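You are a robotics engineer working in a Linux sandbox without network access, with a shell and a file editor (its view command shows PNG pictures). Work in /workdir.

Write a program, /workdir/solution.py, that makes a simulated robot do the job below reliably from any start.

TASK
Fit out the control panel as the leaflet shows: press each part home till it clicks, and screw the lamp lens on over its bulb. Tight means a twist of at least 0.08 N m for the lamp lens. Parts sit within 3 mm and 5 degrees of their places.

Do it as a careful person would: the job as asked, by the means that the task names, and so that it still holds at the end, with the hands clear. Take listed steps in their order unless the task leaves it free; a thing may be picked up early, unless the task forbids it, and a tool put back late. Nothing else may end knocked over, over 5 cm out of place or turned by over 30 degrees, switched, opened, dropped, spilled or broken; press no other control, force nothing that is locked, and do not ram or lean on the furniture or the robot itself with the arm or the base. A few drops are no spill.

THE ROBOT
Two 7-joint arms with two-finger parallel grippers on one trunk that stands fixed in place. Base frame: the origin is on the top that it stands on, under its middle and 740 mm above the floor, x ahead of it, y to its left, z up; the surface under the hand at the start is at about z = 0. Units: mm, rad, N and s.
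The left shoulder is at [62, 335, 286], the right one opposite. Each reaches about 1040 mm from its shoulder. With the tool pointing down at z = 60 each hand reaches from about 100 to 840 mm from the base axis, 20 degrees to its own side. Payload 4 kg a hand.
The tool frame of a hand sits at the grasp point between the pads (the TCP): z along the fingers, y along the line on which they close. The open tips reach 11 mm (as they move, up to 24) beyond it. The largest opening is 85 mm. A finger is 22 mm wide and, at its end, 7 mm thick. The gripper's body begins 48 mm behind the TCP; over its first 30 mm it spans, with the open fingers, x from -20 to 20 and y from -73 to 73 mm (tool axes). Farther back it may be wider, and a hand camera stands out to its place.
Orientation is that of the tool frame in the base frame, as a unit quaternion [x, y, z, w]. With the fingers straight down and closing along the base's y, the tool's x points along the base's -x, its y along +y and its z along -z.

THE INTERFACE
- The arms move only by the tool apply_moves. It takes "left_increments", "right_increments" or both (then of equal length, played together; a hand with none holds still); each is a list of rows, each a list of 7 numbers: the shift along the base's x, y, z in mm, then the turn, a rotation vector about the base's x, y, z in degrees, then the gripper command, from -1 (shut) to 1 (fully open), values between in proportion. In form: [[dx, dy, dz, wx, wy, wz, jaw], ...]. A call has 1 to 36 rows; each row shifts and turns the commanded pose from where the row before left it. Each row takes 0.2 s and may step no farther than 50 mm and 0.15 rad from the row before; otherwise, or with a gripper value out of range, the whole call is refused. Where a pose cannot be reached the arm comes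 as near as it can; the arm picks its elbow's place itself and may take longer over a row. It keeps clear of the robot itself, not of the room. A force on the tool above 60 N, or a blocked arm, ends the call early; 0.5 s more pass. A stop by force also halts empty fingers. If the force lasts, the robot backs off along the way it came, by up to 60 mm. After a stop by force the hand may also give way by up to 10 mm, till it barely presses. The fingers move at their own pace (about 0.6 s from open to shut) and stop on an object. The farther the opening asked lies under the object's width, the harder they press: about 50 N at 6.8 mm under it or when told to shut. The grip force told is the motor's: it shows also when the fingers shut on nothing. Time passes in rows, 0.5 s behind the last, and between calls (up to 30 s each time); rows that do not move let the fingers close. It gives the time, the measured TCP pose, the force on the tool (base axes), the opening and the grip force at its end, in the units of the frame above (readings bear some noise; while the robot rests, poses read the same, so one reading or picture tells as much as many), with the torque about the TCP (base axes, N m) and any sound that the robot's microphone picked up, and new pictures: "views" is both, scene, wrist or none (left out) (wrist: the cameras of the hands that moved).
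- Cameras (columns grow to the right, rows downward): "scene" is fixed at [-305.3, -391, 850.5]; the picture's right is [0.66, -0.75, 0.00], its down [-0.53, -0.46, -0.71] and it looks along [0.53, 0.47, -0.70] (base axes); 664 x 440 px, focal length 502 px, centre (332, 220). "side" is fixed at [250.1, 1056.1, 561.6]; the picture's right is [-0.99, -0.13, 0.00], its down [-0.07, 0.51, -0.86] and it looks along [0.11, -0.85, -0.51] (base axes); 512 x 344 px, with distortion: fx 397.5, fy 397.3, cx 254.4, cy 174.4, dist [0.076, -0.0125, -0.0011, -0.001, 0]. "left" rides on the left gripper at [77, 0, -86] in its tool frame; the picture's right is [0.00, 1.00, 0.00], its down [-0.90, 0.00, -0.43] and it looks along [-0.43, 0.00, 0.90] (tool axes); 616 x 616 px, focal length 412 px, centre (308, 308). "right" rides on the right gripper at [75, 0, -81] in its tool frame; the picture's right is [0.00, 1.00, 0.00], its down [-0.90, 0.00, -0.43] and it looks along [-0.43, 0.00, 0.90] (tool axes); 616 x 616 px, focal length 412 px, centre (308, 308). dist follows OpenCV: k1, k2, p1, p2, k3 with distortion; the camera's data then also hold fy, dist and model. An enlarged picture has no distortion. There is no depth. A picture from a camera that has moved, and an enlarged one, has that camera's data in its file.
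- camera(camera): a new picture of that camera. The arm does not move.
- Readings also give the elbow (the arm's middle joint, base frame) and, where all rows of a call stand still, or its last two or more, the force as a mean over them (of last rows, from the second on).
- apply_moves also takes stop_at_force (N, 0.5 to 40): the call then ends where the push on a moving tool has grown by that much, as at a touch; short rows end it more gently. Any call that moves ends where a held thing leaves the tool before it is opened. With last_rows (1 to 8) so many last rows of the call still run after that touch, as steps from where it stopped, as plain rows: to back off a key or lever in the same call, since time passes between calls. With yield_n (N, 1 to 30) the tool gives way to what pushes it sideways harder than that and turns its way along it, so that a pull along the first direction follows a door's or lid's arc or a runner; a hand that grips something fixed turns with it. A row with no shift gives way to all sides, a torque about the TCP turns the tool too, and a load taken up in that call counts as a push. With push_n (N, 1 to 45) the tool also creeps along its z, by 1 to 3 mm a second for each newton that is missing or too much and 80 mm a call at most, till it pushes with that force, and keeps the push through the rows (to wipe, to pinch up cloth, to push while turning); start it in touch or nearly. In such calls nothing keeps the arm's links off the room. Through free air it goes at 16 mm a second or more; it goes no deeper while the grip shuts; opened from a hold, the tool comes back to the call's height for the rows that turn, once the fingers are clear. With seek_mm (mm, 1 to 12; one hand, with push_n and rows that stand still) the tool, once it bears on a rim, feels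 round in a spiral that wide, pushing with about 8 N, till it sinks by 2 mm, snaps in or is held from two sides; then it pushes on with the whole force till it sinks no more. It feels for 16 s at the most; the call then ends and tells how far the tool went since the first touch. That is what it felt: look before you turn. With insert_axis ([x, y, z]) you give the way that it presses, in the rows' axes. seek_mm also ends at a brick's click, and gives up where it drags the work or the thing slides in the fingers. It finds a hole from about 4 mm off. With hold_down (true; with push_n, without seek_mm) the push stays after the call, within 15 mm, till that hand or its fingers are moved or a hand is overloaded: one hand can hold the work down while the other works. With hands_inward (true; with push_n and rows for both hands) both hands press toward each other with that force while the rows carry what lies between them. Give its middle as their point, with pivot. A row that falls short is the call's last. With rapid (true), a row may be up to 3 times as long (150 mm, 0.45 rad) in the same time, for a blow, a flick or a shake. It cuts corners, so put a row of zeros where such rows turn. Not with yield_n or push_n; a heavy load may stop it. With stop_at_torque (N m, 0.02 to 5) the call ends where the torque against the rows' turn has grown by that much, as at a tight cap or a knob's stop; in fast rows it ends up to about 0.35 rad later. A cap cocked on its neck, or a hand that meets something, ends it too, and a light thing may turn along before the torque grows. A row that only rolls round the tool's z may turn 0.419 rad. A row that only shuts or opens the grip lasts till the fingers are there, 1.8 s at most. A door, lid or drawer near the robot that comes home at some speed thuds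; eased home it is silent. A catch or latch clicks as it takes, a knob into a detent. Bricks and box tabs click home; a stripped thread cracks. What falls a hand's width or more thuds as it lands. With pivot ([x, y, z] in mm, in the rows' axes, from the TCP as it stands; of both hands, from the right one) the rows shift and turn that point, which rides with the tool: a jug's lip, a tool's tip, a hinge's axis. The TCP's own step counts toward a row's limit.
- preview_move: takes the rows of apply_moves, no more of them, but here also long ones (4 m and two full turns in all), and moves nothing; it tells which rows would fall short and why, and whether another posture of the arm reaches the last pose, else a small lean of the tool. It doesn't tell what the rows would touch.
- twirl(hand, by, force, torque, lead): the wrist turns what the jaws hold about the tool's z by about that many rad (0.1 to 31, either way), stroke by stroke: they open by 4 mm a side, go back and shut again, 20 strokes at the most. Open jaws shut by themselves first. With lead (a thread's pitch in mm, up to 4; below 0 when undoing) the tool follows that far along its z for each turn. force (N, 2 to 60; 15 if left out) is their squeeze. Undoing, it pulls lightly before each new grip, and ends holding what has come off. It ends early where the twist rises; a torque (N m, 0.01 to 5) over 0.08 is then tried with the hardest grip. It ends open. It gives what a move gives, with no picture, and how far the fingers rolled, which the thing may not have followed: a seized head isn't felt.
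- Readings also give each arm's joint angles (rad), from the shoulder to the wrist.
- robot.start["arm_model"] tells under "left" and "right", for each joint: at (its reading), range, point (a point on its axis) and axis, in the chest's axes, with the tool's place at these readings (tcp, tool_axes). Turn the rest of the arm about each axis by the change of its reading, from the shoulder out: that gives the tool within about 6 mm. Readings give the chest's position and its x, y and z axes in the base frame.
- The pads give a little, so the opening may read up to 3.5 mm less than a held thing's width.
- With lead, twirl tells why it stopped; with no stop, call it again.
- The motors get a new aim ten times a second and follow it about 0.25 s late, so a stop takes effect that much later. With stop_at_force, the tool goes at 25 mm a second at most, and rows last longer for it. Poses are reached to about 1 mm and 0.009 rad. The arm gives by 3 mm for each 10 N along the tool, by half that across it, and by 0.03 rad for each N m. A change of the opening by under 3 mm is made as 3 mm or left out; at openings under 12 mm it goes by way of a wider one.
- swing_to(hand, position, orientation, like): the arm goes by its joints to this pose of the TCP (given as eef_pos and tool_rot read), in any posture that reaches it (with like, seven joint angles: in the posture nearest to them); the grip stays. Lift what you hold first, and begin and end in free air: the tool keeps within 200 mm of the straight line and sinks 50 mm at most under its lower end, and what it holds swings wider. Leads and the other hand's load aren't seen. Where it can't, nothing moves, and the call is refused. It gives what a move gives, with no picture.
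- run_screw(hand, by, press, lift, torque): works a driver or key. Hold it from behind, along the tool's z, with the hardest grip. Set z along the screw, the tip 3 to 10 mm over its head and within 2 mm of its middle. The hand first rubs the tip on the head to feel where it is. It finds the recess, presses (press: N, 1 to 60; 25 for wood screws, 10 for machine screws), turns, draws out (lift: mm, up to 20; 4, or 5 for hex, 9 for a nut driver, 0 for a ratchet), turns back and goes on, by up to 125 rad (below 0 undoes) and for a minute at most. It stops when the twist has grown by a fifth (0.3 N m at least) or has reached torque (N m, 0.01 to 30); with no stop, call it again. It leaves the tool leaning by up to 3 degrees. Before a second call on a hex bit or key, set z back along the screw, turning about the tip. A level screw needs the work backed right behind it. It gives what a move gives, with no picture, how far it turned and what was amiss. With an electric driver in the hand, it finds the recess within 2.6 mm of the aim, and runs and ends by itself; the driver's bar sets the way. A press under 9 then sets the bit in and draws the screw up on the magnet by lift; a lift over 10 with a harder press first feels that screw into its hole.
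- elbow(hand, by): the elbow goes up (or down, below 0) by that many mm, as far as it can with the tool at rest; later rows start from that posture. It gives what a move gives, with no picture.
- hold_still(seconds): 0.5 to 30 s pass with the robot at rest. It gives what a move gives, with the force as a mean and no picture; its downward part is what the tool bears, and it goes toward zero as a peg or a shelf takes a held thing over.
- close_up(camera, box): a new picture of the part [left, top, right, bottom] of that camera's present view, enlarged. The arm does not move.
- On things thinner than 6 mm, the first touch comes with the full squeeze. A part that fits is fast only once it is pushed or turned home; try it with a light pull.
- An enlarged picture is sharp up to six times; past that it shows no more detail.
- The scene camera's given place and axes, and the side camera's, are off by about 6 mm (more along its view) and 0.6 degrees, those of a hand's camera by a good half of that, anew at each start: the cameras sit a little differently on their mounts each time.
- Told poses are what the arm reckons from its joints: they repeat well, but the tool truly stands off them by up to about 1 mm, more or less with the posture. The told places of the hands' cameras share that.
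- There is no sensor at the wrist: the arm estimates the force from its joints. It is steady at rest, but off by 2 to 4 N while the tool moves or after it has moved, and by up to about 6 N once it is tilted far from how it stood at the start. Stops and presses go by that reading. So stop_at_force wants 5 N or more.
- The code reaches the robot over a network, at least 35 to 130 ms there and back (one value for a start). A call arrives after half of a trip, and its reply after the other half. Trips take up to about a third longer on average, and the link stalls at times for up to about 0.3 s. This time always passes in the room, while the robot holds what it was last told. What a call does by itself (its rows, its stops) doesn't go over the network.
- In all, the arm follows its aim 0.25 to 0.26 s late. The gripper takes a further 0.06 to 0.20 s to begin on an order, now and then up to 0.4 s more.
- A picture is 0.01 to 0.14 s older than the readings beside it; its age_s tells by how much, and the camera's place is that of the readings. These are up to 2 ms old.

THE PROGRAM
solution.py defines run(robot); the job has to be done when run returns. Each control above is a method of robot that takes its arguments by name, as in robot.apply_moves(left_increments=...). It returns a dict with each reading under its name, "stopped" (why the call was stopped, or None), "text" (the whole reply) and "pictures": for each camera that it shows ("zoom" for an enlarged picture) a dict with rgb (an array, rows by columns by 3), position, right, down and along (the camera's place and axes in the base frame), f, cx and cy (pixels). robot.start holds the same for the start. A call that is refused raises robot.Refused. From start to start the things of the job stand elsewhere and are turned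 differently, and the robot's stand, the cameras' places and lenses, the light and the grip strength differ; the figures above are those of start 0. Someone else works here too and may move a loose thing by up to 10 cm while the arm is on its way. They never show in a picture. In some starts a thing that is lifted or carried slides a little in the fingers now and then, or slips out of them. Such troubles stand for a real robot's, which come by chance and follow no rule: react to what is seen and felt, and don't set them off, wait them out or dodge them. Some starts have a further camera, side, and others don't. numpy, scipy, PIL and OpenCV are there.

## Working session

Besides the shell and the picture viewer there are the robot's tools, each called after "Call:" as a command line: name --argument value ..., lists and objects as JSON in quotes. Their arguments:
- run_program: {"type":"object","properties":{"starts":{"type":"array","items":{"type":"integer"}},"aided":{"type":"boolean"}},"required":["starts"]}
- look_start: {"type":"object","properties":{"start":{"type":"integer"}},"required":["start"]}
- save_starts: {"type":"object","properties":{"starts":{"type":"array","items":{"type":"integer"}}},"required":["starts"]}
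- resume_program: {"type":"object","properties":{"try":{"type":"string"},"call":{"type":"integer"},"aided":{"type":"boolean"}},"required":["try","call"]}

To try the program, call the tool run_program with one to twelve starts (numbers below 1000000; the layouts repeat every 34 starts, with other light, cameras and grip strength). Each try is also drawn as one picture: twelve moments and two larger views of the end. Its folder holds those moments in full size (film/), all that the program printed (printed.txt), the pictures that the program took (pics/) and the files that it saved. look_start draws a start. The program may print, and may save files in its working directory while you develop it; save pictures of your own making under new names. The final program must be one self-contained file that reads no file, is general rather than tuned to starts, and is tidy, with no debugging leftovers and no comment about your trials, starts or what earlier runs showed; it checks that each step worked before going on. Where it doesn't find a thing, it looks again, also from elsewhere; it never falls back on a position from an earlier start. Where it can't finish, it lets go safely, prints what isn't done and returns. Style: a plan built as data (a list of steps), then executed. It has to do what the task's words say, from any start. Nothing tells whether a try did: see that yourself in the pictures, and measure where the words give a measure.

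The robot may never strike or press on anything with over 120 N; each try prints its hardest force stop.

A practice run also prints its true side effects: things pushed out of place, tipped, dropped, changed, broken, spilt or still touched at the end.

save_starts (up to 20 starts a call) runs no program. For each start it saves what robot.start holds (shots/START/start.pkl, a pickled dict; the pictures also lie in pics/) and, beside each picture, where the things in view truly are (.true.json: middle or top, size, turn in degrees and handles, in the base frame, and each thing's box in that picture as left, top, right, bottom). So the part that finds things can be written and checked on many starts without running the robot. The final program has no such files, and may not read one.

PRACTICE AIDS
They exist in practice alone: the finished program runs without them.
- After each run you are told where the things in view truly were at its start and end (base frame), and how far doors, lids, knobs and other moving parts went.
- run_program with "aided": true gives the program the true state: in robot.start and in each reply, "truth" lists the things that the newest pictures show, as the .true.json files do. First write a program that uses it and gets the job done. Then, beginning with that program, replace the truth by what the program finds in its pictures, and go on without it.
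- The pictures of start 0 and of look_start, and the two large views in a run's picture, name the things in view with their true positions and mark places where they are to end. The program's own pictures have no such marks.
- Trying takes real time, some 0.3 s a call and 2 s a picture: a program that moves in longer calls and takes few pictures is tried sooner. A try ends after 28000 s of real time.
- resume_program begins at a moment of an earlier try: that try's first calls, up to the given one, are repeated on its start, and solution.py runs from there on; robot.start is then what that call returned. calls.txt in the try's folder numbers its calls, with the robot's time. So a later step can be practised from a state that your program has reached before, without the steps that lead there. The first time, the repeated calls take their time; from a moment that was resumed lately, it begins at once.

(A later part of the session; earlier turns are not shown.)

Call:
run_program --starts '[0,1,5,6,7,9,12,14,16,18,24,28]' --aided true

```text
start 0: the program ran to its end; ended at 76 s after 41 calls; force stops 0; side effects: none; picture: runs/009_start0/film.png
truly, at the start (base frame, mm): porcelain fuse middle [413.0, 554.0, 12.0], turned 123.0 degrees; porcelain fuse middle [343.0, 365.0, 12.0], turned -103.0 degrees; porcelain fuse middle [103.0, 153.0, 12.0], turned -21.0 degrees; link plug middle [453.0, 594.0, 7.0], turned 174.0 degrees; link plug middle [216.0, 383.0, 7.0], turned -153.0 degrees; blue relay middle [169.0, 120.0, 11.0], turned -109.0 degrees; blue relay middle [163.0, -100.0, 11.0], turned 33.0 degrees; blue relay middle [140.0, 7.0, 11.0], turned -145.0 degrees; brake timer middle [461.0, 53.0, 29.0], turned -4.0 degrees; pilot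 bulb middle [317.0, -9.0, 7.0], turned -18.0 degrees; lamp lens middle [494.0, 404.0, 15.0], turned -157.0 degrees; green button head middle [209.0, -39.0, 8.0], turned 46.0 degrees; black button head middle [111.0, -223.0, 8.0], turned -9.0 degrees; red button head middle [301.0, -313.0, 12.0], turned -109.0 degrees; fuse holder middle [285.0, 490.0, 9.0], turned -90.0 degrees; leaflet middle [581.0, 143.0, 133.0], turned -90.0 degrees
truly, at the end (base frame, mm): porcelain fuse middle [413.0, 554.0, 12.0], turned 123.0 degrees; porcelain fuse middle [343.0, 365.0, 12.0], turned -103.0 degrees; porcelain fuse middle [103.0, 153.0, 12.0], turned -21.0 degrees; link plug middle [453.0, 594.0, 7.0], turned 174.0 degrees; link plug middle [216.0, 383.0, 7.0], turned -153.0 degrees; blue relay middle [169.0, 120.0, 11.0], turned -109.0 degrees; blue relay middle [163.0, -100.0, 11.0], turned 33.0 degrees; blue relay middle [140.0, 7.0, 11.0], turned -145.0 degrees; brake timer middle [461.0, 53.0, 29.0], turned -4.0 degrees; pilot bulb middle [317.0, -9.0, 7.0], turned -18.0 degrees; lamp lens middle [494.0, 404.0, 15.0], turned -157.0 degrees; green button head middle [209.0, -39.0, 8.0], turned 46.0 degrees; black button head middle [111.0, -223.0, 8.0], turned -9.0 degrees; red button head middle [301.0, -313.0, 12.0], turned -109.0 degrees; fuse holder middle [285.0, 490.0, 9.0], turned -90.0 degrees; leaflet middle [569.0, -750.0, 133.0], turned -90.0 degrees
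left 310 110 90 [ 2.63 -0.46  1.34  1.57  0.45  1.67  0.3 ] 16.5 15.6
left 480 180 180 [ 2.79 -0.48  2.    1.23  0.44  1.69 -0.68] 4.5 4.6
left 215 150 180 [ 2.25 -0.44  0.85  1.77  0.33  1.66 -1.42] 5.0 5.6
left 200 580 180 [ 0.47 -0.34  1.12  1.68  0.3   1.61  0.64] 8.0 7.3
left 470 560 180 [-0.23  0.39  0.48  1.13 -0.18  1.66  0.66] 3.9 4.5
left 310 660 -90 [-0.33  0.29  0.85  1.34 -0.21  1.61 -0.43] 4.5 6.2
right 310 110 -90 [ 0.7   0.04 -0.01  1.55 -0.    1.55  0.86] 4.9 5.3
right 480 180 180 [ 0.56  0.33  0.34  1.21 -0.11  1.63 -0.25] 5.2 5.1
right 215 150 180 [ 0.87 -0.18  0.01  1.76  0.    1.57 -0.85] 4.0 4.4
right 200 580 180 [ 0.2  -0.21  1.03  1.68  0.18  1.57  0.82] 7.0 6.6
right 470 560 180 [ 0.05  0.48  1.02  1.15 -0.41  1.71  0.85] 4.1 4.4
right 310 660 90 [-0.06  0.49  1.47  1.34 -0.49  1.72 -0.13] 5.2 4.9

start 1: the program ran to its end; ended at 58 s after 38 calls; force stops 0; side effects: none; picture: runs/009_start1/film.png
truly, at the start (base frame, mm): porcelain fuse middle [253.0, 339.0, 12.0], turned 40.0 degrees; porcelain fuse middle [108.0, -102.0, 12.0], turned -28.0 degrees; porcelain fuse middle [21.0, 128.0, 12.0], turned 167.0 degrees; link plug middle [133.0, 142.0, 7.0], turned 90.0 degrees; link plug middle [491.0, 202.0, 7.0], turned -111.0 degrees; blue relay middle [408.0, -521.0, 11.0], turned 70.0 degrees; blue relay middle [170.0, -157.0, 11.0], turned 84.0 degrees; blue relay middle [152.0, -492.0, 11.0], turned -12.0 degrees; brake timer middle [421.0, -358.0, 22.0], turned 73.0 degrees; pilot bulb middle [322.0, -255.0, 15.0], turned 117.0 degrees; lamp lens middle [424.0, 167.0, 15.0], turned 41.0 degrees; green button head middle [457.0, -445.0, 8.0], turned 64.0 degrees; black button head middle [298.0, -315.0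, 8.0], turned 143.0 degrees; red button head middle [285.0, -579.0, 12.0], turned -40.0 degrees; leaflet middle [574.0, -179.0, 133.0], turned -90.0 degrees; fuse holder middle [285.0, 190.0, 9.0], turned -90.0 degrees
truly, at the end (base frame, mm): porcelain fuse middle [253.0, 339.0, 12.0], turned 40.0 degrees; porcelain fuse middle [108.0, -102.0, 12.0], turned -28.0 degrees; link plug middle [133.0, 142.0, 7.0], turned 90.0 degrees; link plug middle [491.0, 202.0, 7.0], turned -111.0 degrees; blue relay middle [408.0, -521.0, 11.0], turned 70.0 degrees; blue relay middle [170.0, -157.0, 11.0], turned 84.0 degrees; blue relay middle [152.0, -492.0, 11.0], turned -12.0 degrees; brake timer middle [421.0, -358.0, 22.0], turned 73.0 degrees; pilot bulb middle [322.0, -255.0, 15.0], turned 117.0 degrees; lamp lens middle [424.0, 167.0, 15.0], turned 41.0 degrees; green button head middle [457.0, -445.0, 8.0], turned 64.0 degrees; black button head middle [298.0, -315.0, 8.0], turned 143.0 degrees; red button head middle [285.0, -579.0, 12.0], turned -40.0 degrees; relay holder middle [330.0, -430.0, 9.0], turned -90.0 degrees; leaflet middle [579.0, 820.0, 133.0], turned -90.0 degrees; bright roller middle [240.0, 855.0, 15.0], turned -90.0 degrees
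left 310 110 90 [ 0.5   0.05 -0.23  1.54  0.01  1.55  0.85] 4.2 4.3
left 480 180 180 [ 0.38  0.32  0.06  1.21 -0.02  1.61 -0.33] 4.3 3.9
left 215 150 180 [ 0.61 -0.18 -0.19  1.75 -0.03  1.57 -0.79] 3.9 4.2
left 200 580 180 [ 0.19 -0.21  1.02  1.68  0.18  1.57  0.82] 6.5 7.5
left 470 560 180 [ 0.04  0.48  1.01  1.14 -0.41  1.72  0.86] 3.9 3.5
left 310 660 -90 [-0.06  0.48  1.46  1.35 -0.49  1.72 -0.14] 4.2 4.6
right 310 110 -90 [ 2.    0.07  1.38  1.58 -0.06  1.55  0.96] 4.2 6.2
right 480 180 180 [ 0.94  0.41  0.98  1.23 -0.34  1.67 -0.03] 4.8 5.3
right 215 150 180 [ 1.57 -0.24  0.53  1.77  0.12  1.58 -1.06] 3.3 4.0
right 200 580 180 [ 0.19 -0.21  1.03  1.68  0.17  1.57  0.83] 7.3 6.9
right 470 560 180 [ 0.04  0.48  1.01  1.14 -0.4   1.72  0.85] 3.9 3.6
right 310 660 90 [-0.06  0.49  1.47  1.34 -0.49  1.72 -0.14] 5.0 5.2

start 5: the program ran to its end; ended at 61 s after 40 calls; force stops 0; side effects: none; picture: runs/009_start5/film.png
truly, at the start (base frame, mm): porcelain fuse middle [350.0, 208.0, 12.0], turned -114.0 degrees; porcelain fuse middle [343.0, -31.0, 12.0], turned -110.0 degrees; porcelain fuse middle [67.0, -81.0, 12.0], turned -148.0 degrees; link plug middle [160.0, -134.0, 7.0], turned 28.0 degrees; link plug middle [471.0, 61.0, 7.0], turned -32.0 degrees; blue relay middle [207.0, -401.0, 17.0], turned -95.0 degrees; blue relay middle [303.0, -250.0, 19.0], turned 153.0 degrees; blue relay middle [169.0, -464.0, 11.0], turned -97.0 degrees; brake timer middle [293.0, -681.0, 22.0], turned 3.0 degrees; pilot bulb middle [500.0, -592.0, 7.0], turned -119.0 degrees; lamp lens middle [275.0, -35.0, 15.0], turned -154.0 degrees; green button head middle [148.0, -359.0, 8.0], turned 103.0 degrees; black button head middle [105.0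, -619.0, 8.0], turned 22.0 degrees; red button head middle [47.0, -509.0, 12.0], turned 10.0 degrees; relay holder middle [330.0, -530.0, 9.0], turned -90.0 degrees; leaflet middle [598.0, -255.0, 133.0], turned -93.0 degrees
truly, at the end (base frame, mm): porcelain fuse middle [350.0, 208.0, 12.0], turned -114.0 degrees; porcelain fuse middle [343.0, -31.0, 12.0], turned -110.0 degrees; porcelain fuse middle [67.0, -81.0, 12.0], turned -148.0 degrees; link plug middle [160.0, -134.0, 7.0], turned 28.0 degrees; link plug middle [471.0, 61.0, 7.0], turned -32.0 degrees; blue relay middle [207.0, -401.0, 17.0], turned -95.0 degrees; blue relay middle [303.0, -250.0, 19.0], turned 153.0 degrees; blue relay middle [169.0, -464.0, 11.0], turned -97.0 degrees; brake timer middle [293.0, -681.0, 22.0], turned 3.0 degrees; pilot bulb middle [500.0, -592.0, 7.0], turned -119.0 degrees; lamp lens middle [275.0, -35.0, 15.0], turned -154.0 degrees; green button head middle [148.0, -359.0, 8.0], turned 103.0 degrees; black button head middle [105.0, -619.0, 8.0], turned 22.0 degrees; red button head middle [47.0, -509.0, 12.0], turned 10.0 degrees; relay holder middle [330.0, -530.0, 9.0], turned -90.0 degrees; leaflet middle [579.0, 720.0, 133.0], turned -90.0 degrees
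left 310 110 90 [ 0.44  0.05 -0.29  1.54  0.02  1.55  0.84] 4.3 3.8
left 480 180 180 [ 0.34  0.32  0.    1.21 -0.01  1.61 -0.34] 4.5 3.8
left 215 150 180 [ 0.55 -0.18 -0.24  1.75 -0.04  1.57 -0.79] 3.4 3.2
left 200 580 180 [ 0.69 -0.52  1.08  1.68  0.46  1.71  0.39] 4.3 4.8
left 470 560 180 [ 1.97 -0.6   1.87  1.14  0.58  1.76  0.09] 4.0 4.7
left 310 660 -90 [ 1.52 -0.32  2.2   1.34  0.26  1.6  -0.85] 5.2 6.1
right 310 110 -90 [-0.39  0.46 -1.7   1.52  0.47  1.67  0.29] 9.8 9.4
right 480 180 180 [-0.26  0.49 -1.07  1.19  0.43  1.69 -0.7 ] 4.5 4.6
right 215 150 180 [-0.52 -0.36 -0.87  1.73 -0.28  1.65 -0.34] 3.5 3.7
right 200 580 180 [-0.5  -0.1   0.5   1.67  0.05  1.55  1.  ] 4.8 4.6
right 470 560 180 [-0.31  0.38  0.33  1.13 -0.12  1.65  0.62] 4.0 4.7
right 310 660 90 [-0.43  0.26  0.69  1.34 -0.17  1.59 -0.47] 4.5 5.2

start 6: the program ran to its end; ended at 51 s after 38 calls; force stops 0; side effects: none; picture: runs/009_start6/film.png
truly, at the start (base frame, mm): porcelain fuse middle [418.0, 299.0, 12.0], turned 111.0 degrees; porcelain fuse middle [220.0, 389.0, 12.0], turned -40.0 degrees; porcelain fuse middle [235.0, 128.0, 12.0], turned -130.0 degrees; link plug middle [445.0, 189.0, 7.0], turned 38.0 degrees; link plug middle [129.0, 26.0, 7.0], turned 46.0 degrees; blue relay middle [319.0, -249.0, 11.0], turned -178.0 degrees; blue relay middle [362.0, -117.0, 25.0], turned 0.0 degrees; blue relay middle [104.0, -465.0, 11.0], turned 52.0 degrees; brake timer middle [398.0, -530.0, 22.0], turned 46.0 degrees; pilot bulb middle [173.0, -270.0, 7.0], turned -28.0 degrees; lamp lens middle [56.0, 102.0, 15.0], turned 97.0 degrees; green button head middle [100.0, -536.0, 8.0], turned 143.0 degrees; black button head middle [92.0, -52.0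, 8.0], turned -74.0 degrees; red button head middle [69.0, -185.0, 12.0], turned -64.0 degrees; leaflet middle [534.0, -99.0, 133.0], turned -81.0 degrees; fuse holder middle [235.0, 240.0, 9.0], turned -90.0 degrees
truly, at the end (base frame, mm): porcelain fuse middle [418.0, 299.0, 12.0], turned 111.0 degrees; porcelain fuse middle [220.0, 389.0, 12.0], turned -40.0 degrees; porcelain fuse middle [235.0, 128.0, 12.0], turned -130.0 degrees; link plug middle [445.0, 189.0, 7.0], turned 38.0 degrees; link plug middle [129.0, 26.0, 7.0], turned 46.0 degrees; blue relay middle [319.0, -249.0, 11.0], turned -178.0 degrees; blue relay middle [362.0, -117.0, 25.0], turned 0.0 degrees; blue relay middle [104.0, -465.0, 11.0], turned 52.0 degrees; brake timer middle [398.0, -530.0, 22.0], turned 46.0 degrees; pilot bulb middle [173.0, -270.0, 7.0], turned -28.0 degrees; lamp lens middle [56.0, 102.0, 15.0], turned 97.0 degrees; green button head middle [100.0, -536.0, 8.0], turned 143.0 degrees; black button head middle [92.0, -52.0, 8.0], turned -74.0 degrees; red button head middle [69.0, -185.0, 12.0], turned -64.0 degrees; relay holder middle [280.0, -380.0, 9.0], turned -90.0 degrees; leaflet middle [529.0, 870.0, 133.0], turned -90.0 degrees
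left 310 110 90 [ 0.24  0.07 -0.52  1.53  0.03  1.55  0.82] 4.2 3.4
left 480 180 180 [ 0.21  0.33 -0.2   1.2   0.07  1.62 -0.4 ] 4.3 4.3
left 215 150 180 [ 0.36 -0.19 -0.38  1.74 -0.07  1.58 -0.73] 3.2 3.3
left 200 580 180 [ 0.4  -0.3   1.1   1.68  0.27  1.59  0.69] 4.6 4.9
left 470 560 180 [-0.23  0.4   0.49  1.13 -0.18  1.66  0.66] 4.4 4.6
left 310 660 -90 [-0.33  0.29  0.85  1.34 -0.21  1.61 -0.42] 4.3 4.3
right 310 110 -90 [-0.14  0.11 -0.95  1.53  0.09  1.55  0.76] 4.2 4.6
right 480 180 180 [-0.02  0.38 -0.58  1.19  0.2   1.64 -0.52] 4.2 4.9
right 215 150 180 [-0.05 -0.23 -0.66  1.74 -0.14  1.59 -0.6 ] 3.1 3.7
right 200 580 180 [-0.12 -0.14  0.82  1.68  0.1   1.55  0.94] 4.0 3.8
right 470 560 180 [-0.11  0.42  0.7   1.13 -0.27  1.68  0.73] 3.1 4.0
right 310 660 90 [-0.17  0.36  1.15  1.34 -0.33  1.65 -0.31] 4.2 5.1

start 7: the program ran to its end; ended at 62 s after 39 calls; force stops 0; side effects: none; picture: runs/009_start7/film.png
truly, at the start (base frame, mm): porcelain fuse middle [327.0, 326.0, 12.0], turned 147.0 degrees; porcelain fuse middle [243.0, 85.0, 12.0], turned -99.0 degrees; porcelain fuse middle [157.0, 208.0, 12.0], turned 169.0 degrees; link plug middle [385.0, 98.0, 7.0], turned 144.0 degrees; link plug middle [121.0, 63.0, 7.0], turned -73.0 degrees; blue relay middle [148.0, -160.0, 11.0], turned -162.0 degrees; blue relay middle [290.0, -301.0, 11.0], turned 172.0 degrees; blue relay middle [146.0, -360.0, 11.0], turned -127.0 degrees; brake timer middle [38.0, -517.0, 22.0], turned -62.0 degrees; pilot bulb middle [362.0, -216.0, 11.0], turned 41.0 degrees; lamp lens middle [458.0, 127.0, 15.0], turned 36.0 degrees; green button head middle [165.0, -431.0, 8.0], turned -59.0 degrees; black button head middle [285.0, -600.0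, 8.0], turned 48.0 degrees; red button head middle [131.0, -261.0, 12.0], turned -146.0 degrees; leaflet middle [609.0, -140.0, 133.0], turned -88.0 degrees; relay holder middle [330.0, -430.0, 9.0], turned -90.0 degrees
truly, at the end (base frame, mm): porcelain fuse middle [243.0, 85.0, 12.0], turned -99.0 degrees; porcelain fuse middle [157.0, 208.0, 12.0], turned 169.0 degrees; link plug middle [385.0, 98.0, 7.0], turned 144.0 degrees; link plug middle [121.0, 63.0, 7.0], turned -73.0 degrees; blue relay middle [148.0, -160.0, 11.0], turned -162.0 degrees; blue relay middle [290.0, -301.0, 11.0], turned 172.0 degrees; blue relay middle [146.0, -360.0, 11.0], turned -127.0 degrees; brake timer middle [38.0, -517.0, 22.0], turned -62.0 degrees; pilot bulb middle [362.0, -216.0, 11.0], turned 41.0 degrees; lamp lens middle [458.0, 127.0, 15.0], turned 36.0 degrees; green button head middle [165.0, -431.0, 8.0], turned -59.0 degrees; black button head middle [285.0, -600.0, 8.0], turned 48.0 degrees; red button head middle [131.0, -261.0, 12.0], turned -146.0 degrees; relay holder middle [330.0, -430.0, 9.0], turned -90.0 degrees; leaflet middle [579.0, 820.0, 133.0], turned -90.0 degrees; bright roller middle [240.0, 855.0, 15.0], turned -90.0 degrees
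left 310 110 90 [ 0.73  0.04  0.02  1.55 -0.    1.55  0.86] 4.3 3.7
left 480 180 180 [ 0.58  0.33  0.36  1.22 -0.11  1.62 -0.24] 4.4 4.0
left 215 150 180 [ 0.89 -0.18  0.03  1.75  0.01  1.58 -0.86] 3.3 3.3
left 200 580 180 [ 0.19 -0.21  1.02  1.68  0.17  1.57  0.83] 6.9 7.2
left 470 560 180 [ 0.04  0.48  1.    1.14 -0.41  1.72  0.84] 3.3 4.0
left 310 660 -90 [-0.06  0.48  1.47  1.35 -0.49  1.72 -0.13] 4.3 4.7
right 310 110 -90 [-0.39  0.46 -1.69  1.52  0.46  1.67  0.3 ] 10.5 8.5
right 480 180 180 [-0.24  0.49 -1.04  1.18  0.42  1.69 -0.69] 4.4 4.5
right 215 150 180 [-0.52 -0.37 -0.86  1.74 -0.28  1.65 -0.33] 3.2 3.7
right 200 580 180 [-0.49 -0.09  0.52  1.67  0.04  1.55  1.01] 4.7 4.4
right 470 560 180 [-0.31  0.38  0.35  1.13 -0.13  1.65  0.62] 3.9 4.0
right 310 660 90 [-0.42  0.27  0.71  1.33 -0.17  1.61 -0.47] 5.1 7.4

start 9: the program ran to its end; ended at 53 s after 38 calls; force stops 0; side effects: none; picture: runs/009_start9/film.png
truly, at the start (base frame, mm): porcelain fuse middle [148.0, 269.0, 12.0], turned -130.0 degrees; porcelain fuse middle [331.0, 279.0, 12.0], turned -92.0 degrees; porcelain fuse middle [457.0, 199.0, 14.0], turned -22.0 degrees; link plug middle [160.0, 155.0, 7.0], turned 166.0 degrees; link plug middle [429.0, 445.0, 7.0], turned 75.0 degrees; blue relay middle [150.0, 7.0, 11.0], turned -96.0 degrees; blue relay middle [129.0, -66.0, 11.0], turned 81.0 degrees; blue relay middle [181.0, -59.0, 11.0], turned 76.0 degrees; brake timer middle [154.0, -295.0, 22.0], turned -104.0 degrees; pilot bulb middle [106.0, -168.0, 7.0], turned 74.0 degrees; lamp lens middle [52.0, 429.0, 15.0], turned 96.0 degrees; green button head middle [215.0, -177.0, 8.0], turned 85.0 degrees; black button head middle [440.0, -184.0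, 8.0], turned -142.0 degrees; red button head middle [571.0, -256.0, 12.0], turned -65.0 degrees; leaflet middle [604.0, 141.0, 133.0], turned -87.0 degrees; relay holder middle [330.0, -230.0, 9.0], turned -90.0 degrees
truly, at the end (base frame, mm): porcelain fuse middle [148.0, 269.0, 12.0], turned -130.0 degrees; porcelain fuse middle [331.0, 279.0, 12.0], turned -92.0 degrees; porcelain fuse middle [457.0, 199.0, 14.0], turned -22.0 degrees; link plug middle [160.0, 155.0, 7.0], turned 166.0 degrees; link plug middle [429.0, 445.0, 7.0], turned 75.0 degrees; blue relay middle [150.0, 7.0, 11.0], turned -96.0 degrees; blue relay middle [129.0, -66.0, 11.0], turned 81.0 degrees; blue relay middle [181.0, -59.0, 11.0], turned 76.0 degrees; brake timer middle [154.0, -295.0, 22.0], turned -104.0 degrees; pilot bulb middle [106.0, -168.0, 7.0], turned 74.0 degrees; lamp lens middle [52.0, 429.0, 15.0], turned 96.0 degrees; green button head middle [215.0, -177.0, 8.0], turned 85.0 degrees; black button head middle [440.0, -184.0, 8.0], turned -142.0 degrees; red button head middle [571.0, -256.0, 12.0], turned -65.0 degrees; fuse holder middle [285.0, 390.0, 9.0], turned -90.0 degrees
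left 310 110 90 [ 0.19  0.07 -0.57  1.53  0.04  1.55  0.81] 4.4 4.3
left 480 180 180 [ 0.18  0.33 -0.25  1.2   0.08  1.61 -0.41] 4.4 4.1
left 215 150 180 [ 0.31 -0.2  -0.41  1.75 -0.08  1.57 -0.71] 3.4 3.4
left 200 580 180 [ 0.33 -0.26  1.09  1.68  0.23  1.59  0.75] 4.1 4.8
left 470 560 180 [ 0.09  0.52  1.15  1.14 -0.48  1.75  0.91] 3.4 4.0
left 310 660 -90 [-0.05  0.56  1.59  1.34 -0.57  1.78 -0.05] 4.5 5.2
right 310 110 -90 [ 0.13  0.07 -0.64  1.53  0.04  1.55  0.81] 4.3 5.1
right 480 180 180 [ 0.14  0.34 -0.3   1.19  0.1   1.63 -0.43] 4.4 4.3
right 215 150 180 [ 0.26 -0.2  -0.45  1.75 -0.09  1.58 -0.69] 3.4 3.6
right 200 580 180 [ 0.23 -0.23  1.03  1.68  0.2   1.57  0.79] 4.3 5.0
right 470 560 180 [ 0.05  0.49  1.04  1.14 -0.42  1.73  0.87] 4.0 3.5
right 310 660 90 [-0.05  0.52  1.52  1.35 -0.53  1.74 -0.1 ] 5.1 5.7

start 12: the program ran to its end; ended at 59 s after 38 calls; force stops 0; side effects: none; picture: runs/009_start12/film.png
truly, at the start (base frame, mm): porcelain fuse middle [373.0, 405.0, 12.0], turned 143.0 degrees; porcelain fuse middle [383.0, 173.0, 14.0], turned 103.0 degrees; porcelain fuse middle [162.0, 44.0, 12.0], turned -131.0 degrees; link plug middle [180.0, 219.0, 7.0], turned -96.0 degrees; link plug middle [484.0, 259.0, 7.0], turned -130.0 degrees; blue relay middle [320.0, -53.0, 19.0], turned -46.0 degrees; blue relay middle [388.0, -464.0, 11.0], turned 171.0 degrees; blue relay middle [287.0, -470.0, 11.0], turned -132.0 degrees; brake timer middle [434.0, -69.0, 37.0], turned -29.0 degrees; pilot bulb middle [49.0, -249.0, 7.0], turned 129.0 degrees; lamp lens middle [143.0, 294.0, 15.0], turned -60.0 degrees; green button head middle [119.0, -167.0, 8.0], turned 118.0 degrees; black button head middle [116.0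, -231.0, 8.0], turned 75.0 degrees; red button head middle [362.0, -210.0, 12.0], turned 13.0 degrees; relay holder middle [330.0, -330.0, 9.0], turned -90.0 degrees; leaflet middle [621.0, -6.0, 133.0], turned -91.0 degrees
truly, at the end (base frame, mm): porcelain fuse middle [373.0, 405.0, 12.0], turned 143.0 degrees; porcelain fuse middle [383.0, 173.0, 14.0], turned 103.0 degrees; porcelain fuse middle [162.0, 44.0, 12.0], turned -131.0 degrees; link plug middle [180.0, 219.0, 7.0], turned -96.0 degrees; link plug middle [484.0, 259.0, 7.0], turned -130.0 degrees; blue relay middle [320.0, -53.0, 19.0], turned -46.0 degrees; blue relay middle [388.0, -464.0, 11.0], turned 171.0 degrees; blue relay middle [287.0, -470.0, 11.0], turned -132.0 degrees; brake timer middle [434.0, -69.0, 37.0], turned -29.0 degrees; pilot bulb middle [49.0, -249.0, 7.0], turned 129.0 degrees; lamp lens middle [143.0, 294.0, 15.0], turned -60.0 degrees; green button head middle [119.0, -167.0, 8.0], turned 118.0 degrees; black button head middle [116.0, -231.0, 8.0], turned 75.0 degrees; red button head middle [362.0, -210.0, 12.0], turned 13.0 degrees; relay holder middle [330.0, -330.0, 9.0], turned -90.0 degrees; fuse holder middle [285.0, 290.0, 9.0], turned -90.0 degrees
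left 310 110 90 [ 0.53  0.05 -0.19  1.54  0.01  1.55  0.85] 4.4 4.7
left 480 180 180 [ 0.41  0.32  0.1   1.2  -0.03  1.62 -0.32] 4.3 4.9
left 215 150 180 [ 0.64 -0.18 -0.16  1.75 -0.03  1.57 -0.81] 3.3 3.6
left 200 580 180 [ 0.19 -0.21  1.02  1.68  0.18  1.57  0.82] 6.6 5.2
left 470 560 180 [ 0.04  0.48  1.01  1.14 -0.41  1.72  0.85] 3.9 3.7
left 310 660 -90 [-0.06  0.48  1.46  1.35 -0.48  1.72 -0.14] 5.2 5.8
right 310 110 -90 [ 1.85  0.04  1.2   1.57 -0.04  1.55  0.93] 4.3 4.9
right 480 180 180 [ 1.09  0.57  1.44  1.23 -0.58  1.78  0.19] 4.4 5.0
right 215 150 180 [ 1.55 -0.24  0.51  1.77  0.12  1.58 -1.05] 5.5 6.4
right 200 580 180 [ 0.2  -0.2   1.03  1.68  0.17  1.57  0.83] 7.3 6.9
right 470 560 180 [ 0.05  0.48  1.02  1.15 -0.41  1.71  0.85] 3.1 3.1
right 310 660 90 [-0.06  0.48  1.45  1.34 -0.48  1.72 -0.14] 4.5 4.6

start 14: the program ran to its end; ended at 63 s after 39 calls; force stops 0; side effects: none; picture: runs/009_start14/film.png
truly, at the start (base frame, mm): porcelain fuse middle [77.0, 113.0, 12.0], turned -112.0 degrees; porcelain fuse middle [361.0, 322.0, 12.0], turned 15.0 degrees; porcelain fuse middle [416.0, 188.0, 12.0], turned -18.0 degrees; link plug middle [243.0, 260.0, 7.0], turned 172.0 degrees; link plug middle [147.0, 184.0, 7.0], turned 150.0 degrees; blue relay middle [425.0, -478.0, 11.0], turned -121.0 degrees; blue relay middle [451.0, -419.0, 11.0], turned -86.0 degrees; blue relay middle [414.0, -201.0, 15.0], turned -77.0 degrees; brake timer middle [273.0, -589.0, 22.0], turned 123.0 degrees; pilot bulb middle [187.0, -366.0, 7.0], turned -176.0 degrees; lamp lens middle [430.0, 117.0, 15.0], turned 153.0 degrees; black button head middle [421.0, -566.0, 8.0], turned 40.0 degrees; red button head middle [69.0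, -418.0, 12.0], turned -46.0 degrees; leaflet middle [584.0, -85.0, 133.0], turned -93.0 degrees; relay holder middle [330.0, -430.0, 9.0], turned -90.0 degrees
truly, at the end (base frame, mm): porcelain fuse middle [77.0, 113.0, 12.0], turned -112.0 degrees; porcelain fuse middle [361.0, 322.0, 12.0], turned 15.0 degrees; porcelain fuse middle [416.0, 188.0, 12.0], turned -18.0 degrees; link plug middle [243.0, 260.0, 7.0], turned 172.0 degrees; link plug middle [147.0, 184.0, 7.0], turned 150.0 degrees; blue relay middle [425.0, -478.0, 11.0], turned -121.0 degrees; blue relay middle [451.0, -419.0, 11.0], turned -86.0 degrees; blue relay middle [414.0, -201.0, 15.0], turned -77.0 degrees; brake timer middle [273.0, -589.0, 22.0], turned 123.0 degrees; pilot bulb middle [187.0, -366.0, 7.0], turned -176.0 degrees; lamp lens middle [430.0, 117.0, 15.0], turned 153.0 degrees; green button head middle [148.0, -157.0, 8.0], turned -83.0 degrees; black button head middle [421.0, -566.0, 8.0], turned 40.0 degrees; red button head middle [69.0, -418.0, 12.0], turned -46.0 degrees; relay holder middle [330.0, -430.0, 9.0], turned -90.0 degrees; leaflet middle [579.0, 820.0, 133.0], turned -90.0 degrees
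left 310 110 90 [ 0.63  0.04 -0.1   1.54  0.01  1.55  0.85] 4.4 4.5
left 480 180 180 [ 0.47  0.32  0.19  1.22 -0.06  1.61 -0.29] 4.4 5.4
left 215 150 180 [ 0.79 -0.18 -0.05  1.76 -0.01  1.57 -0.84] 3.3 3.4
left 200 580 180 [ 0.18 -0.21  1.01  1.68  0.18  1.57  0.83] 6.8 6.2
left 470 560 180 [ 0.04  0.48  1.    1.14 -0.41  1.72  0.85] 3.3 2.9
left 310 660 -90 [-0.06  0.49  1.48  1.35 -0.5   1.73 -0.13] 4.4 5.4
right 310 110 -90 [-0.39  0.46 -1.7   1.52  0.46  1.67  0.3 ] 11.1 9.3
right 480 180 180 [-0.24  0.49 -1.05  1.18  0.42  1.7  -0.69] 4.4 4.4
right 215 150 180 [-0.52 -0.37 -0.86  1.74 -0.29  1.65 -0.33] 3.4 3.6
right 200 580 180 [-0.5  -0.09  0.51  1.67  0.04  1.55  1.  ] 4.7 5.2
right 470 560 180 [-0.31  0.38  0.34  1.12 -0.12  1.65  0.62] 3.9 3.5
right 310 660 90 [-0.42  0.26  0.7   1.34 -0.17  1.6  -0.47] 5.2 5.7

start 16: the program ran to its end; ended at 56 s after 38 calls; force stops 0; side effects: none; picture: runs/009_start16/film.png
truly, at the start (base frame, mm): porcelain fuse middle [530.0, 361.0, 12.0], turned -89.0 degrees; porcelain fuse middle [-8.0, 198.0, 12.0], turned 127.0 degrees; porcelain fuse middle [266.0, 525.0, 12.0], turned -24.0 degrees; link plug middle [377.0, 516.0, 7.0], turned -79.0 degrees; link plug middle [215.0, 258.0, 15.0], turned 0.0 degrees; blue relay middle [307.0, -96.0, 19.0], turned -90.0 degrees; blue relay middle [145.0, -274.0, 11.0], turned 117.0 degrees; blue relay middle [388.0, -92.0, 26.0], turned 51.0 degrees; brake timer middle [491.0, -274.0, 22.0], turned -58.0 degrees; pilot bulb middle [229.0, -398.0, 7.0], turned 68.0 degrees; lamp lens middle [343.0, 271.0, 15.0], turned 165.0 degrees; green button head middle [504.0, -188.0, 8.0], turned 105.0 degrees; black button head middle [229.0, -188.0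, 8.0], turned -45.0 degrees; red button head middle [153.0, -2.0, 12.0], turned 120.0 degrees; leaflet middle [561.0, 76.0, 133.0], turned -91.0 degrees; relay holder middle [366.0, -201.0, 9.0], turned -92.0 degrees
truly, at the end (base frame, mm): porcelain fuse middle [530.0, 361.0, 12.0], turned -89.0 degrees; porcelain fuse middle [-8.0, 198.0, 12.0], turned 127.0 degrees; porcelain fuse middle [266.0, 525.0, 12.0], turned -24.0 degrees; link plug middle [377.0, 516.0, 7.0], turned -79.0 degrees; link plug middle [215.0, 258.0, 15.0], turned 0.0 degrees; blue relay middle [307.0, -96.0, 19.0], turned -90.0 degrees; blue relay middle [145.0, -274.0, 11.0], turned 117.0 degrees; blue relay middle [388.0, -92.0, 26.0], turned 51.0 degrees; brake timer middle [491.0, -274.0, 22.0], turned -58.0 degrees; pilot bulb middle [229.0, -398.0, 7.0], turned 68.0 degrees; lamp lens middle [343.0, 271.0, 15.0], turned 165.0 degrees; green button head middle [504.0, -188.0, 8.0], turned 105.0 degrees; black button head middle [229.0, -188.0, 8.0], turned -45.0 degrees; red button head middle [153.0, -2.0, 12.0], turned 120.0 degrees; fuse holder middle [285.0, 390.0, 9.0], turned -90.0 degrees
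left 310 110 90 [-0.27  0.14 -1.14  1.53  0.13  1.55  0.71] 4.4 4.7
left 480 180 180 [-0.08  0.39 -0.68  1.19  0.25  1.64 -0.55] 4.5 4.6
left 215 150 180 [-0.18 -0.26 -0.72  1.74 -0.18  1.6  -0.53] 3.6 4.2
left 200 580 180 [-0.23 -0.12  0.73  1.67  0.08  1.56  0.95] 4.9 5.4
left 470 560 180 [-0.17  0.4   0.59  1.14 -0.22  1.66  0.7 ] 4.2 3.9
left 310 660 -90 [-0.24  0.32  0.99  1.33 -0.27  1.63 -0.38] 5.3 4.5
right 310 110 -90 [-0.02  0.09 -0.81  1.53  0.06  1.55  0.78] 4.6 4.4
right 480 180 180 [ 0.06  0.35 -0.44  1.19  0.14  1.63 -0.46] 4.6 5.6
right 215 150 180 [ 0.08 -0.21 -0.58  1.74 -0.11  1.58 -0.65] 3.4 3.6
right 200 580 180 [ 0.01 -0.16  0.92  1.68  0.13  1.56  0.9 ] 4.1 5.3
right 470 560 180 [-0.03  0.44  0.86  1.14 -0.34  1.69  0.8 ] 4.2 4.6
right 310 660 90 [-0.1   0.41  1.32  1.35 -0.41  1.68 -0.23] 5.3 5.5

start 18: the program ran to its end; ended at 72 s after 40 calls; force stops 0; side effects: none; picture: runs/009_start18/film.png
truly, at the start (base frame, mm): porcelain fuse middle [187.0, 706.0, 12.0], turned -61.0 degrees; porcelain fuse middle [200.0, 423.0, 14.0], turned 14.0 degrees; porcelain fuse middle [320.0, 705.0, 12.0], turned -133.0 degrees; link plug middle [333.0, 571.0, 7.0], turned -95.0 degrees; link plug middle [393.0, 451.0, 7.0], turned -43.0 degrees; blue relay middle [98.0, -23.0, 11.0], turned 52.0 degrees; blue relay middle [363.0, -48.0, 11.0], turned -99.0 degrees; blue relay middle [114.0, 55.0, 11.0], turned 119.0 degrees; brake timer middle [-9.0, -175.0, 22.0], turned 68.0 degrees; pilot bulb middle [316.0, 4.0, 7.0], turned -92.0 degrees; lamp lens middle [-41.0, 384.0, 15.0], turned 107.0 degrees; green button head middle [297.0, -228.0, 8.0], turned -68.0 degrees; black button head middle [139.0, -146.0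, 8.0], turned 16.0 degrees; red button head middle [260.0, 43.0, 12.0], turned 0.0 degrees; leaflet middle [555.0, 277.0, 133.0], turned -95.0 degrees; relay holder middle [264.0, -79.0, 9.0], turned -95.0 degrees
truly, at the end (base frame, mm): porcelain fuse middle [187.0, 706.0, 12.0], turned -61.0 degrees; porcelain fuse middle [200.0, 423.0, 14.0], turned 14.0 degrees; porcelain fuse middle [320.0, 705.0, 12.0], turned -133.0 degrees; link plug middle [333.0, 571.0, 7.0], turned -95.0 degrees; link plug middle [393.0, 451.0, 7.0], turned -43.0 degrees; blue relay middle [98.0, -23.0, 11.0], turned 52.0 degrees; blue relay middle [363.0, -48.0, 11.0], turned -99.0 degrees; blue relay middle [114.0, 55.0, 11.0], turned 119.0 degrees; brake timer middle [-9.0, -175.0, 22.0], turned 68.0 degrees; pilot bulb middle [316.0, 4.0, 7.0], turned -92.0 degrees; lamp lens middle [-41.0, 384.0, 15.0], turned 107.0 degrees; green button head middle [297.0, -228.0, 8.0], turned -68.0 degrees; black button head middle [139.0, -146.0, 8.0], turned 16.0 degrees; red button head middle [260.0, 43.0, 12.0], turned 0.0 degrees; leaflet middle [519.0, -700.0, 133.0], turned -90.0 degrees; fuse holder middle [235.0, 540.0, 9.0], turned -90.0 degrees
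left 310 110 90 [-0.38  0.46 -1.68  1.52  0.46  1.67  0.3 ] 16.1 14.9
left 480 180 180 [-0.25  0.49 -1.07  1.18  0.43  1.7  -0.7 ] 4.4 4.6
left 215 150 180 [-0.51 -0.37 -0.86  1.74 -0.28  1.65 -0.34] 3.4 3.9
left 200 580 180 [-0.5  -0.09  0.51  1.67  0.04  1.55  1.  ] 4.8 5.3
left 470 560 180 [-0.31  0.38  0.35  1.13 -0.13  1.64  0.62] 4.0 4.6
left 310 660 -90 [-0.42  0.27  0.7   1.33 -0.18  1.61 -0.46] 5.2 5.0
right 310 110 -90 [ 0.64  0.04 -0.08  1.55  0.    1.55  0.85] 4.9 5.2
right 480 180 180 [ 0.52  0.32  0.27  1.22 -0.09  1.62 -0.27] 5.2 6.5
right 215 150 180 [ 0.8  -0.18 -0.04  1.75 -0.01  1.57 -0.84] 4.0 4.5
right 200 580 180 [ 0.19 -0.21  1.02  1.68  0.18  1.57  0.82] 6.9 6.7
right 470 560 180 [ 0.04  0.48  1.02  1.14 -0.41  1.72  0.85] 4.0 4.7
right 310 660 90 [-0.05  0.49  1.48  1.35 -0.49  1.72 -0.13] 5.2 4.9

start 24: the program ran to its end; ended at 62 s after 40 calls; force stops 0; side effects: none; picture: runs/009_start24/film.png
truly, at the start (base frame, mm): porcelain fuse middle [338.0, 251.0, 12.0], turned -103.0 degrees; porcelain fuse middle [436.0, -28.0, 13.0], turned 35.0 degrees; porcelain fuse middle [142.0, 35.0, 12.0], turned 25.0 degrees; link plug middle [284.0, 272.0, 7.0], turned -114.0 degrees; link plug middle [233.0, -29.0, 11.0], turned -179.0 degrees; blue relay middle [365.0, -363.0, 26.0], turned -56.0 degrees; blue relay middle [130.0, -549.0, 11.0], turned -95.0 degrees; blue relay middle [231.0, -594.0, 11.0], turned 150.0 degrees; brake timer middle [76.0, -435.0, 22.0], turned 112.0 degrees; pilot bulb middle [343.0, -674.0, 7.0], turned 156.0 degrees; green button head middle [295.0, -715.0, 8.0], turned -83.0 degrees; black button head middle [492.0, -447.0, 8.0], turned -115.0 degrees; red button head middle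 [210.0, -429.0, 12.0], turned 83.0 degrees; leaflet middle [603.0, -183.0, 133.0], turned -92.0 degrees; relay holder middle [330.0, -530.0, 9.0], turned -90.0 degrees; fuse holder middle [288.0, 69.0, 9.0], turned -87.0 degrees
truly, at the end (base frame, mm): porcelain fuse middle [338.0, 251.0, 12.0], turned -103.0 degrees; porcelain fuse middle [436.0, -28.0, 13.0], turned 35.0 degrees; porcelain fuse middle [142.0, 35.0, 12.0], turned 25.0 degrees; link plug middle [284.0, 272.0, 7.0], turned -114.0 degrees; link plug middle [233.0, -29.0, 11.0], turned -179.0 degrees; blue relay middle [365.0, -363.0, 26.0], turned -56.0 degrees; blue relay middle [130.0, -549.0, 11.0], turned -95.0 degrees; blue relay middle [231.0, -594.0, 11.0], turned 150.0 degrees; brake timer middle [76.0, -435.0, 22.0], turned 112.0 degrees; pilot bulb middle [343.0, -674.0, 7.0], turned 156.0 degrees; lamp lens middle [123.0, -186.0, 15.0], turned -94.0 degrees; green button head middle [295.0, -715.0, 8.0], turned -83.0 degrees; black button head middle [492.0, -447.0, 8.0], turned -115.0 degrees; red button head middle [210.0, -429.0, 12.0], turned 83.0 degrees; relay holder middle [330.0, -530.0, 9.0], turned -90.0 degrees; leaflet middle [579.0, 720.0, 133.0], turned -90.0 degrees
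left 310 110 90 [ 0.73  0.04  0.01  1.55 -0.    1.55  0.86] 4.4 4.3
left 480 180 180 [ 0.58  0.32  0.36  1.22 -0.11  1.62 -0.24] 4.5 5.2
left 215 150 180 [ 0.88 -0.18  0.02  1.76  0.    1.57 -0.86] 3.5 4.0
left 200 580 180 [ 0.17 -0.21  1.01  1.68  0.17  1.56  0.83] 7.0 7.0
left 470 560 180 [ 0.03  0.49  1.    1.13 -0.4   1.73  0.84] 3.3 4.2
left 310 660 -90 [-0.06  0.48  1.47  1.35 -0.49  1.72 -0.13] 4.6 5.2
right 310 110 -90 [-0.42  0.34 -1.55  1.52  0.34  1.61  0.45] 10.0 9.5
right 480 180 180 [-0.19  0.45 -0.91  1.18  0.34  1.67 -0.62] 4.5 5.5
right 215 150 180 [-0.41 -0.33 -0.84  1.73 -0.24  1.63 -0.42] 3.3 3.6
right 200 580 180 [-0.42 -0.1   0.58  1.67  0.06  1.55  0.99] 4.9 4.8
right 470 560 180 [-0.27  0.39  0.42  1.13 -0.15  1.66  0.64] 4.1 4.6
right 310 660 90 [-0.37  0.27  0.78  1.34 -0.19  1.6  -0.45] 5.3 5.0

start 28: the program ran to its end; ended at 52 s after 38 calls; force stops 0; side effects: none; picture: runs/009_start28/film.png
truly, at the start (base frame, mm): porcelain fuse middle [158.0, 373.0, 12.0], turned 128.0 degrees; porcelain fuse middle [422.0, 294.0, 12.0], turned -157.0 degrees; porcelain fuse middle [256.0, 516.0, 12.0], turned -55.0 degrees; link plug middle [383.0, 467.0, 7.0], turned 28.0 degrees; link plug middle [388.0, 377.0, 7.0], turned 67.0 degrees; blue relay middle [453.0, 88.0, 18.0], turned 0.0 degrees; blue relay middle [282.0, -369.0, 11.0], turned 151.0 degrees; blue relay middle [387.0, -108.0, 17.0], turned -106.0 degrees; brake timer middle [34.0, -214.0, 22.0], turned 145.0 degrees; lamp lens middle [152.0, 305.0, 15.0], turned 7.0 degrees; green button head middle [342.0, -117.0, 8.0], turned -125.0 degrees; black button head middle [458.0, -144.0, 8.0], turned 163.0 degrees; red button head middle [201.0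, -138.0, 12.0], turned 151.0 degrees; leaflet middle [597.0, 145.0, 133.0], turned -85.0 degrees; relay holder middle [330.0, -230.0, 9.0], turned -90.0 degrees; fuse holder middle [285.0, 390.0, 9.0], turned -90.0 degrees
truly, at the end (base frame, mm): porcelain fuse middle [158.0, 373.0, 12.0], turned 128.0 degrees; porcelain fuse middle [422.0, 294.0, 12.0], turned -157.0 degrees; porcelain fuse middle [256.0, 516.0, 12.0], turned -55.0 degrees; link plug middle [383.0, 467.0, 7.0], turned 28.0 degrees; link plug middle [388.0, 377.0, 7.0], turned 67.0 degrees; blue relay middle [453.0, 88.0, 18.0], turned 0.0 degrees; blue relay middle [282.0, -369.0, 11.0], turned 151.0 degrees; blue relay middle [387.0, -108.0, 17.0], turned -106.0 degrees; brake timer middle [34.0, -214.0, 22.0], turned 145.0 degrees; pilot bulb middle [132.0, -288.0, 7.0], turned -48.0 degrees; lamp lens middle [152.0, 305.0, 15.0], turned 7.0 degrees; green button head middle [342.0, -117.0, 8.0], turned -125.0 degrees; black button head middle [458.0, -144.0, 8.0], turned 163.0 degrees; red button head middle [201.0, -138.0, 12.0], turned 151.0 degrees; fuse holder middle [285.0, 390.0, 9.0], turned -90.0 degrees
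left 310 110 90 [-0.06  0.1  -0.85  1.52  0.07  1.55  0.78] 4.3 4.0
left 480 180 180 [ 0.01  0.36 -0.52  1.19  0.17  1.63 -0.49] 4.3 5.6
left 215 150 180 [ 0.05 -0.22 -0.59  1.74 -0.12  1.58 -0.64] 3.0 3.5
left 200 580 180 [-0.04 -0.15  0.87  1.68  0.12  1.56  0.91] 3.9 3.9
left 470 560 180 [-0.06  0.43  0.8   1.14 -0.31  1.69  0.77] 3.9 3.5
left 310 660 -90 [-0.12  0.39  1.25  1.34 -0.37  1.67 -0.27] 5.0 6.2
right 310 110 -90 [ 0.05  0.09 -0.73  1.52  0.06  1.55  0.79] 4.2 4.4
right 480 180 180 [ 0.09  0.34 -0.38  1.2   0.13  1.62 -0.45] 4.5 5.1
right 215 150 180 [ 0.13 -0.2  -0.54  1.74 -0.1   1.58 -0.67] 3.3 3.5
right 200 580 180 [ 0.06 -0.17  0.96  1.68  0.13  1.57  0.89] 3.9 4.3
right 470 560 180 [-0.    0.46  0.92  1.13 -0.36  1.71  0.81] 3.9 4.0
right 310 660 90 [-0.07  0.45  1.39  1.35 -0.44  1.7  -0.18] 5.0 4.4
```

```bash
cd /workdir; ls runs | tail -13; cat runs/*_start24/printed.txt | tail -12
```

```text
008_start0
009_start0
009_start1
009_start12
009_start14
009_start16
009_start18
009_start24
009_start28
009_start5
009_start6
009_start7
009_start9
left 310 110 90 [ 0.73  0.04  0.01  1.55 -0.    1.55  0.86] 4.4 4.3
left 480 180 180 [ 0.58  0.32  0.36  1.22 -0.11  1.62 -0.24] 4.5 5.2
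left 215 150 180 [ 0.88 -0.18  0.02  1.76  0.    1.57 -0.86] 3.5 4.0
left 200 580 180 [ 0.17 -0.21  1.01  1.68  0.17  1.56  0.83] 7.0 7.0
left 470 560 180 [ 0.03  0.49  1.    1.13 -0.4   1.73  0.84] 3.3 4.2
left 310 660 -90 [-0.06  0.48  1.47  1.35 -0.49  1.72 -0.13] 4.6 5.2
right 310 110 -90 [-0.42  0.34 -1.55  1.52  0.34  1.61  0.45] 10.0 9.5
right 480 180 180 [-0.19  0.45 -0.91  1.18  0.34  1.67 -0.62] 4.5 5.5
right 215 150 180 [-0.41 -0.33 -0.84  1.73 -0.24  1.63 -0.42] 3.3 3.6
right 200 580 180 [-0.42 -0.1   0.58  1.67  0.06  1.55  0.99] 4.9 4.8
right 470 560 180 [-0.27  0.39  0.42  1.13 -0.15  1.66  0.64] 4.1 4.6
right 310 660 90 [-0.37  0.27  0.78  1.34 -0.19  1.6  -0.45] 5.3 5.0
```

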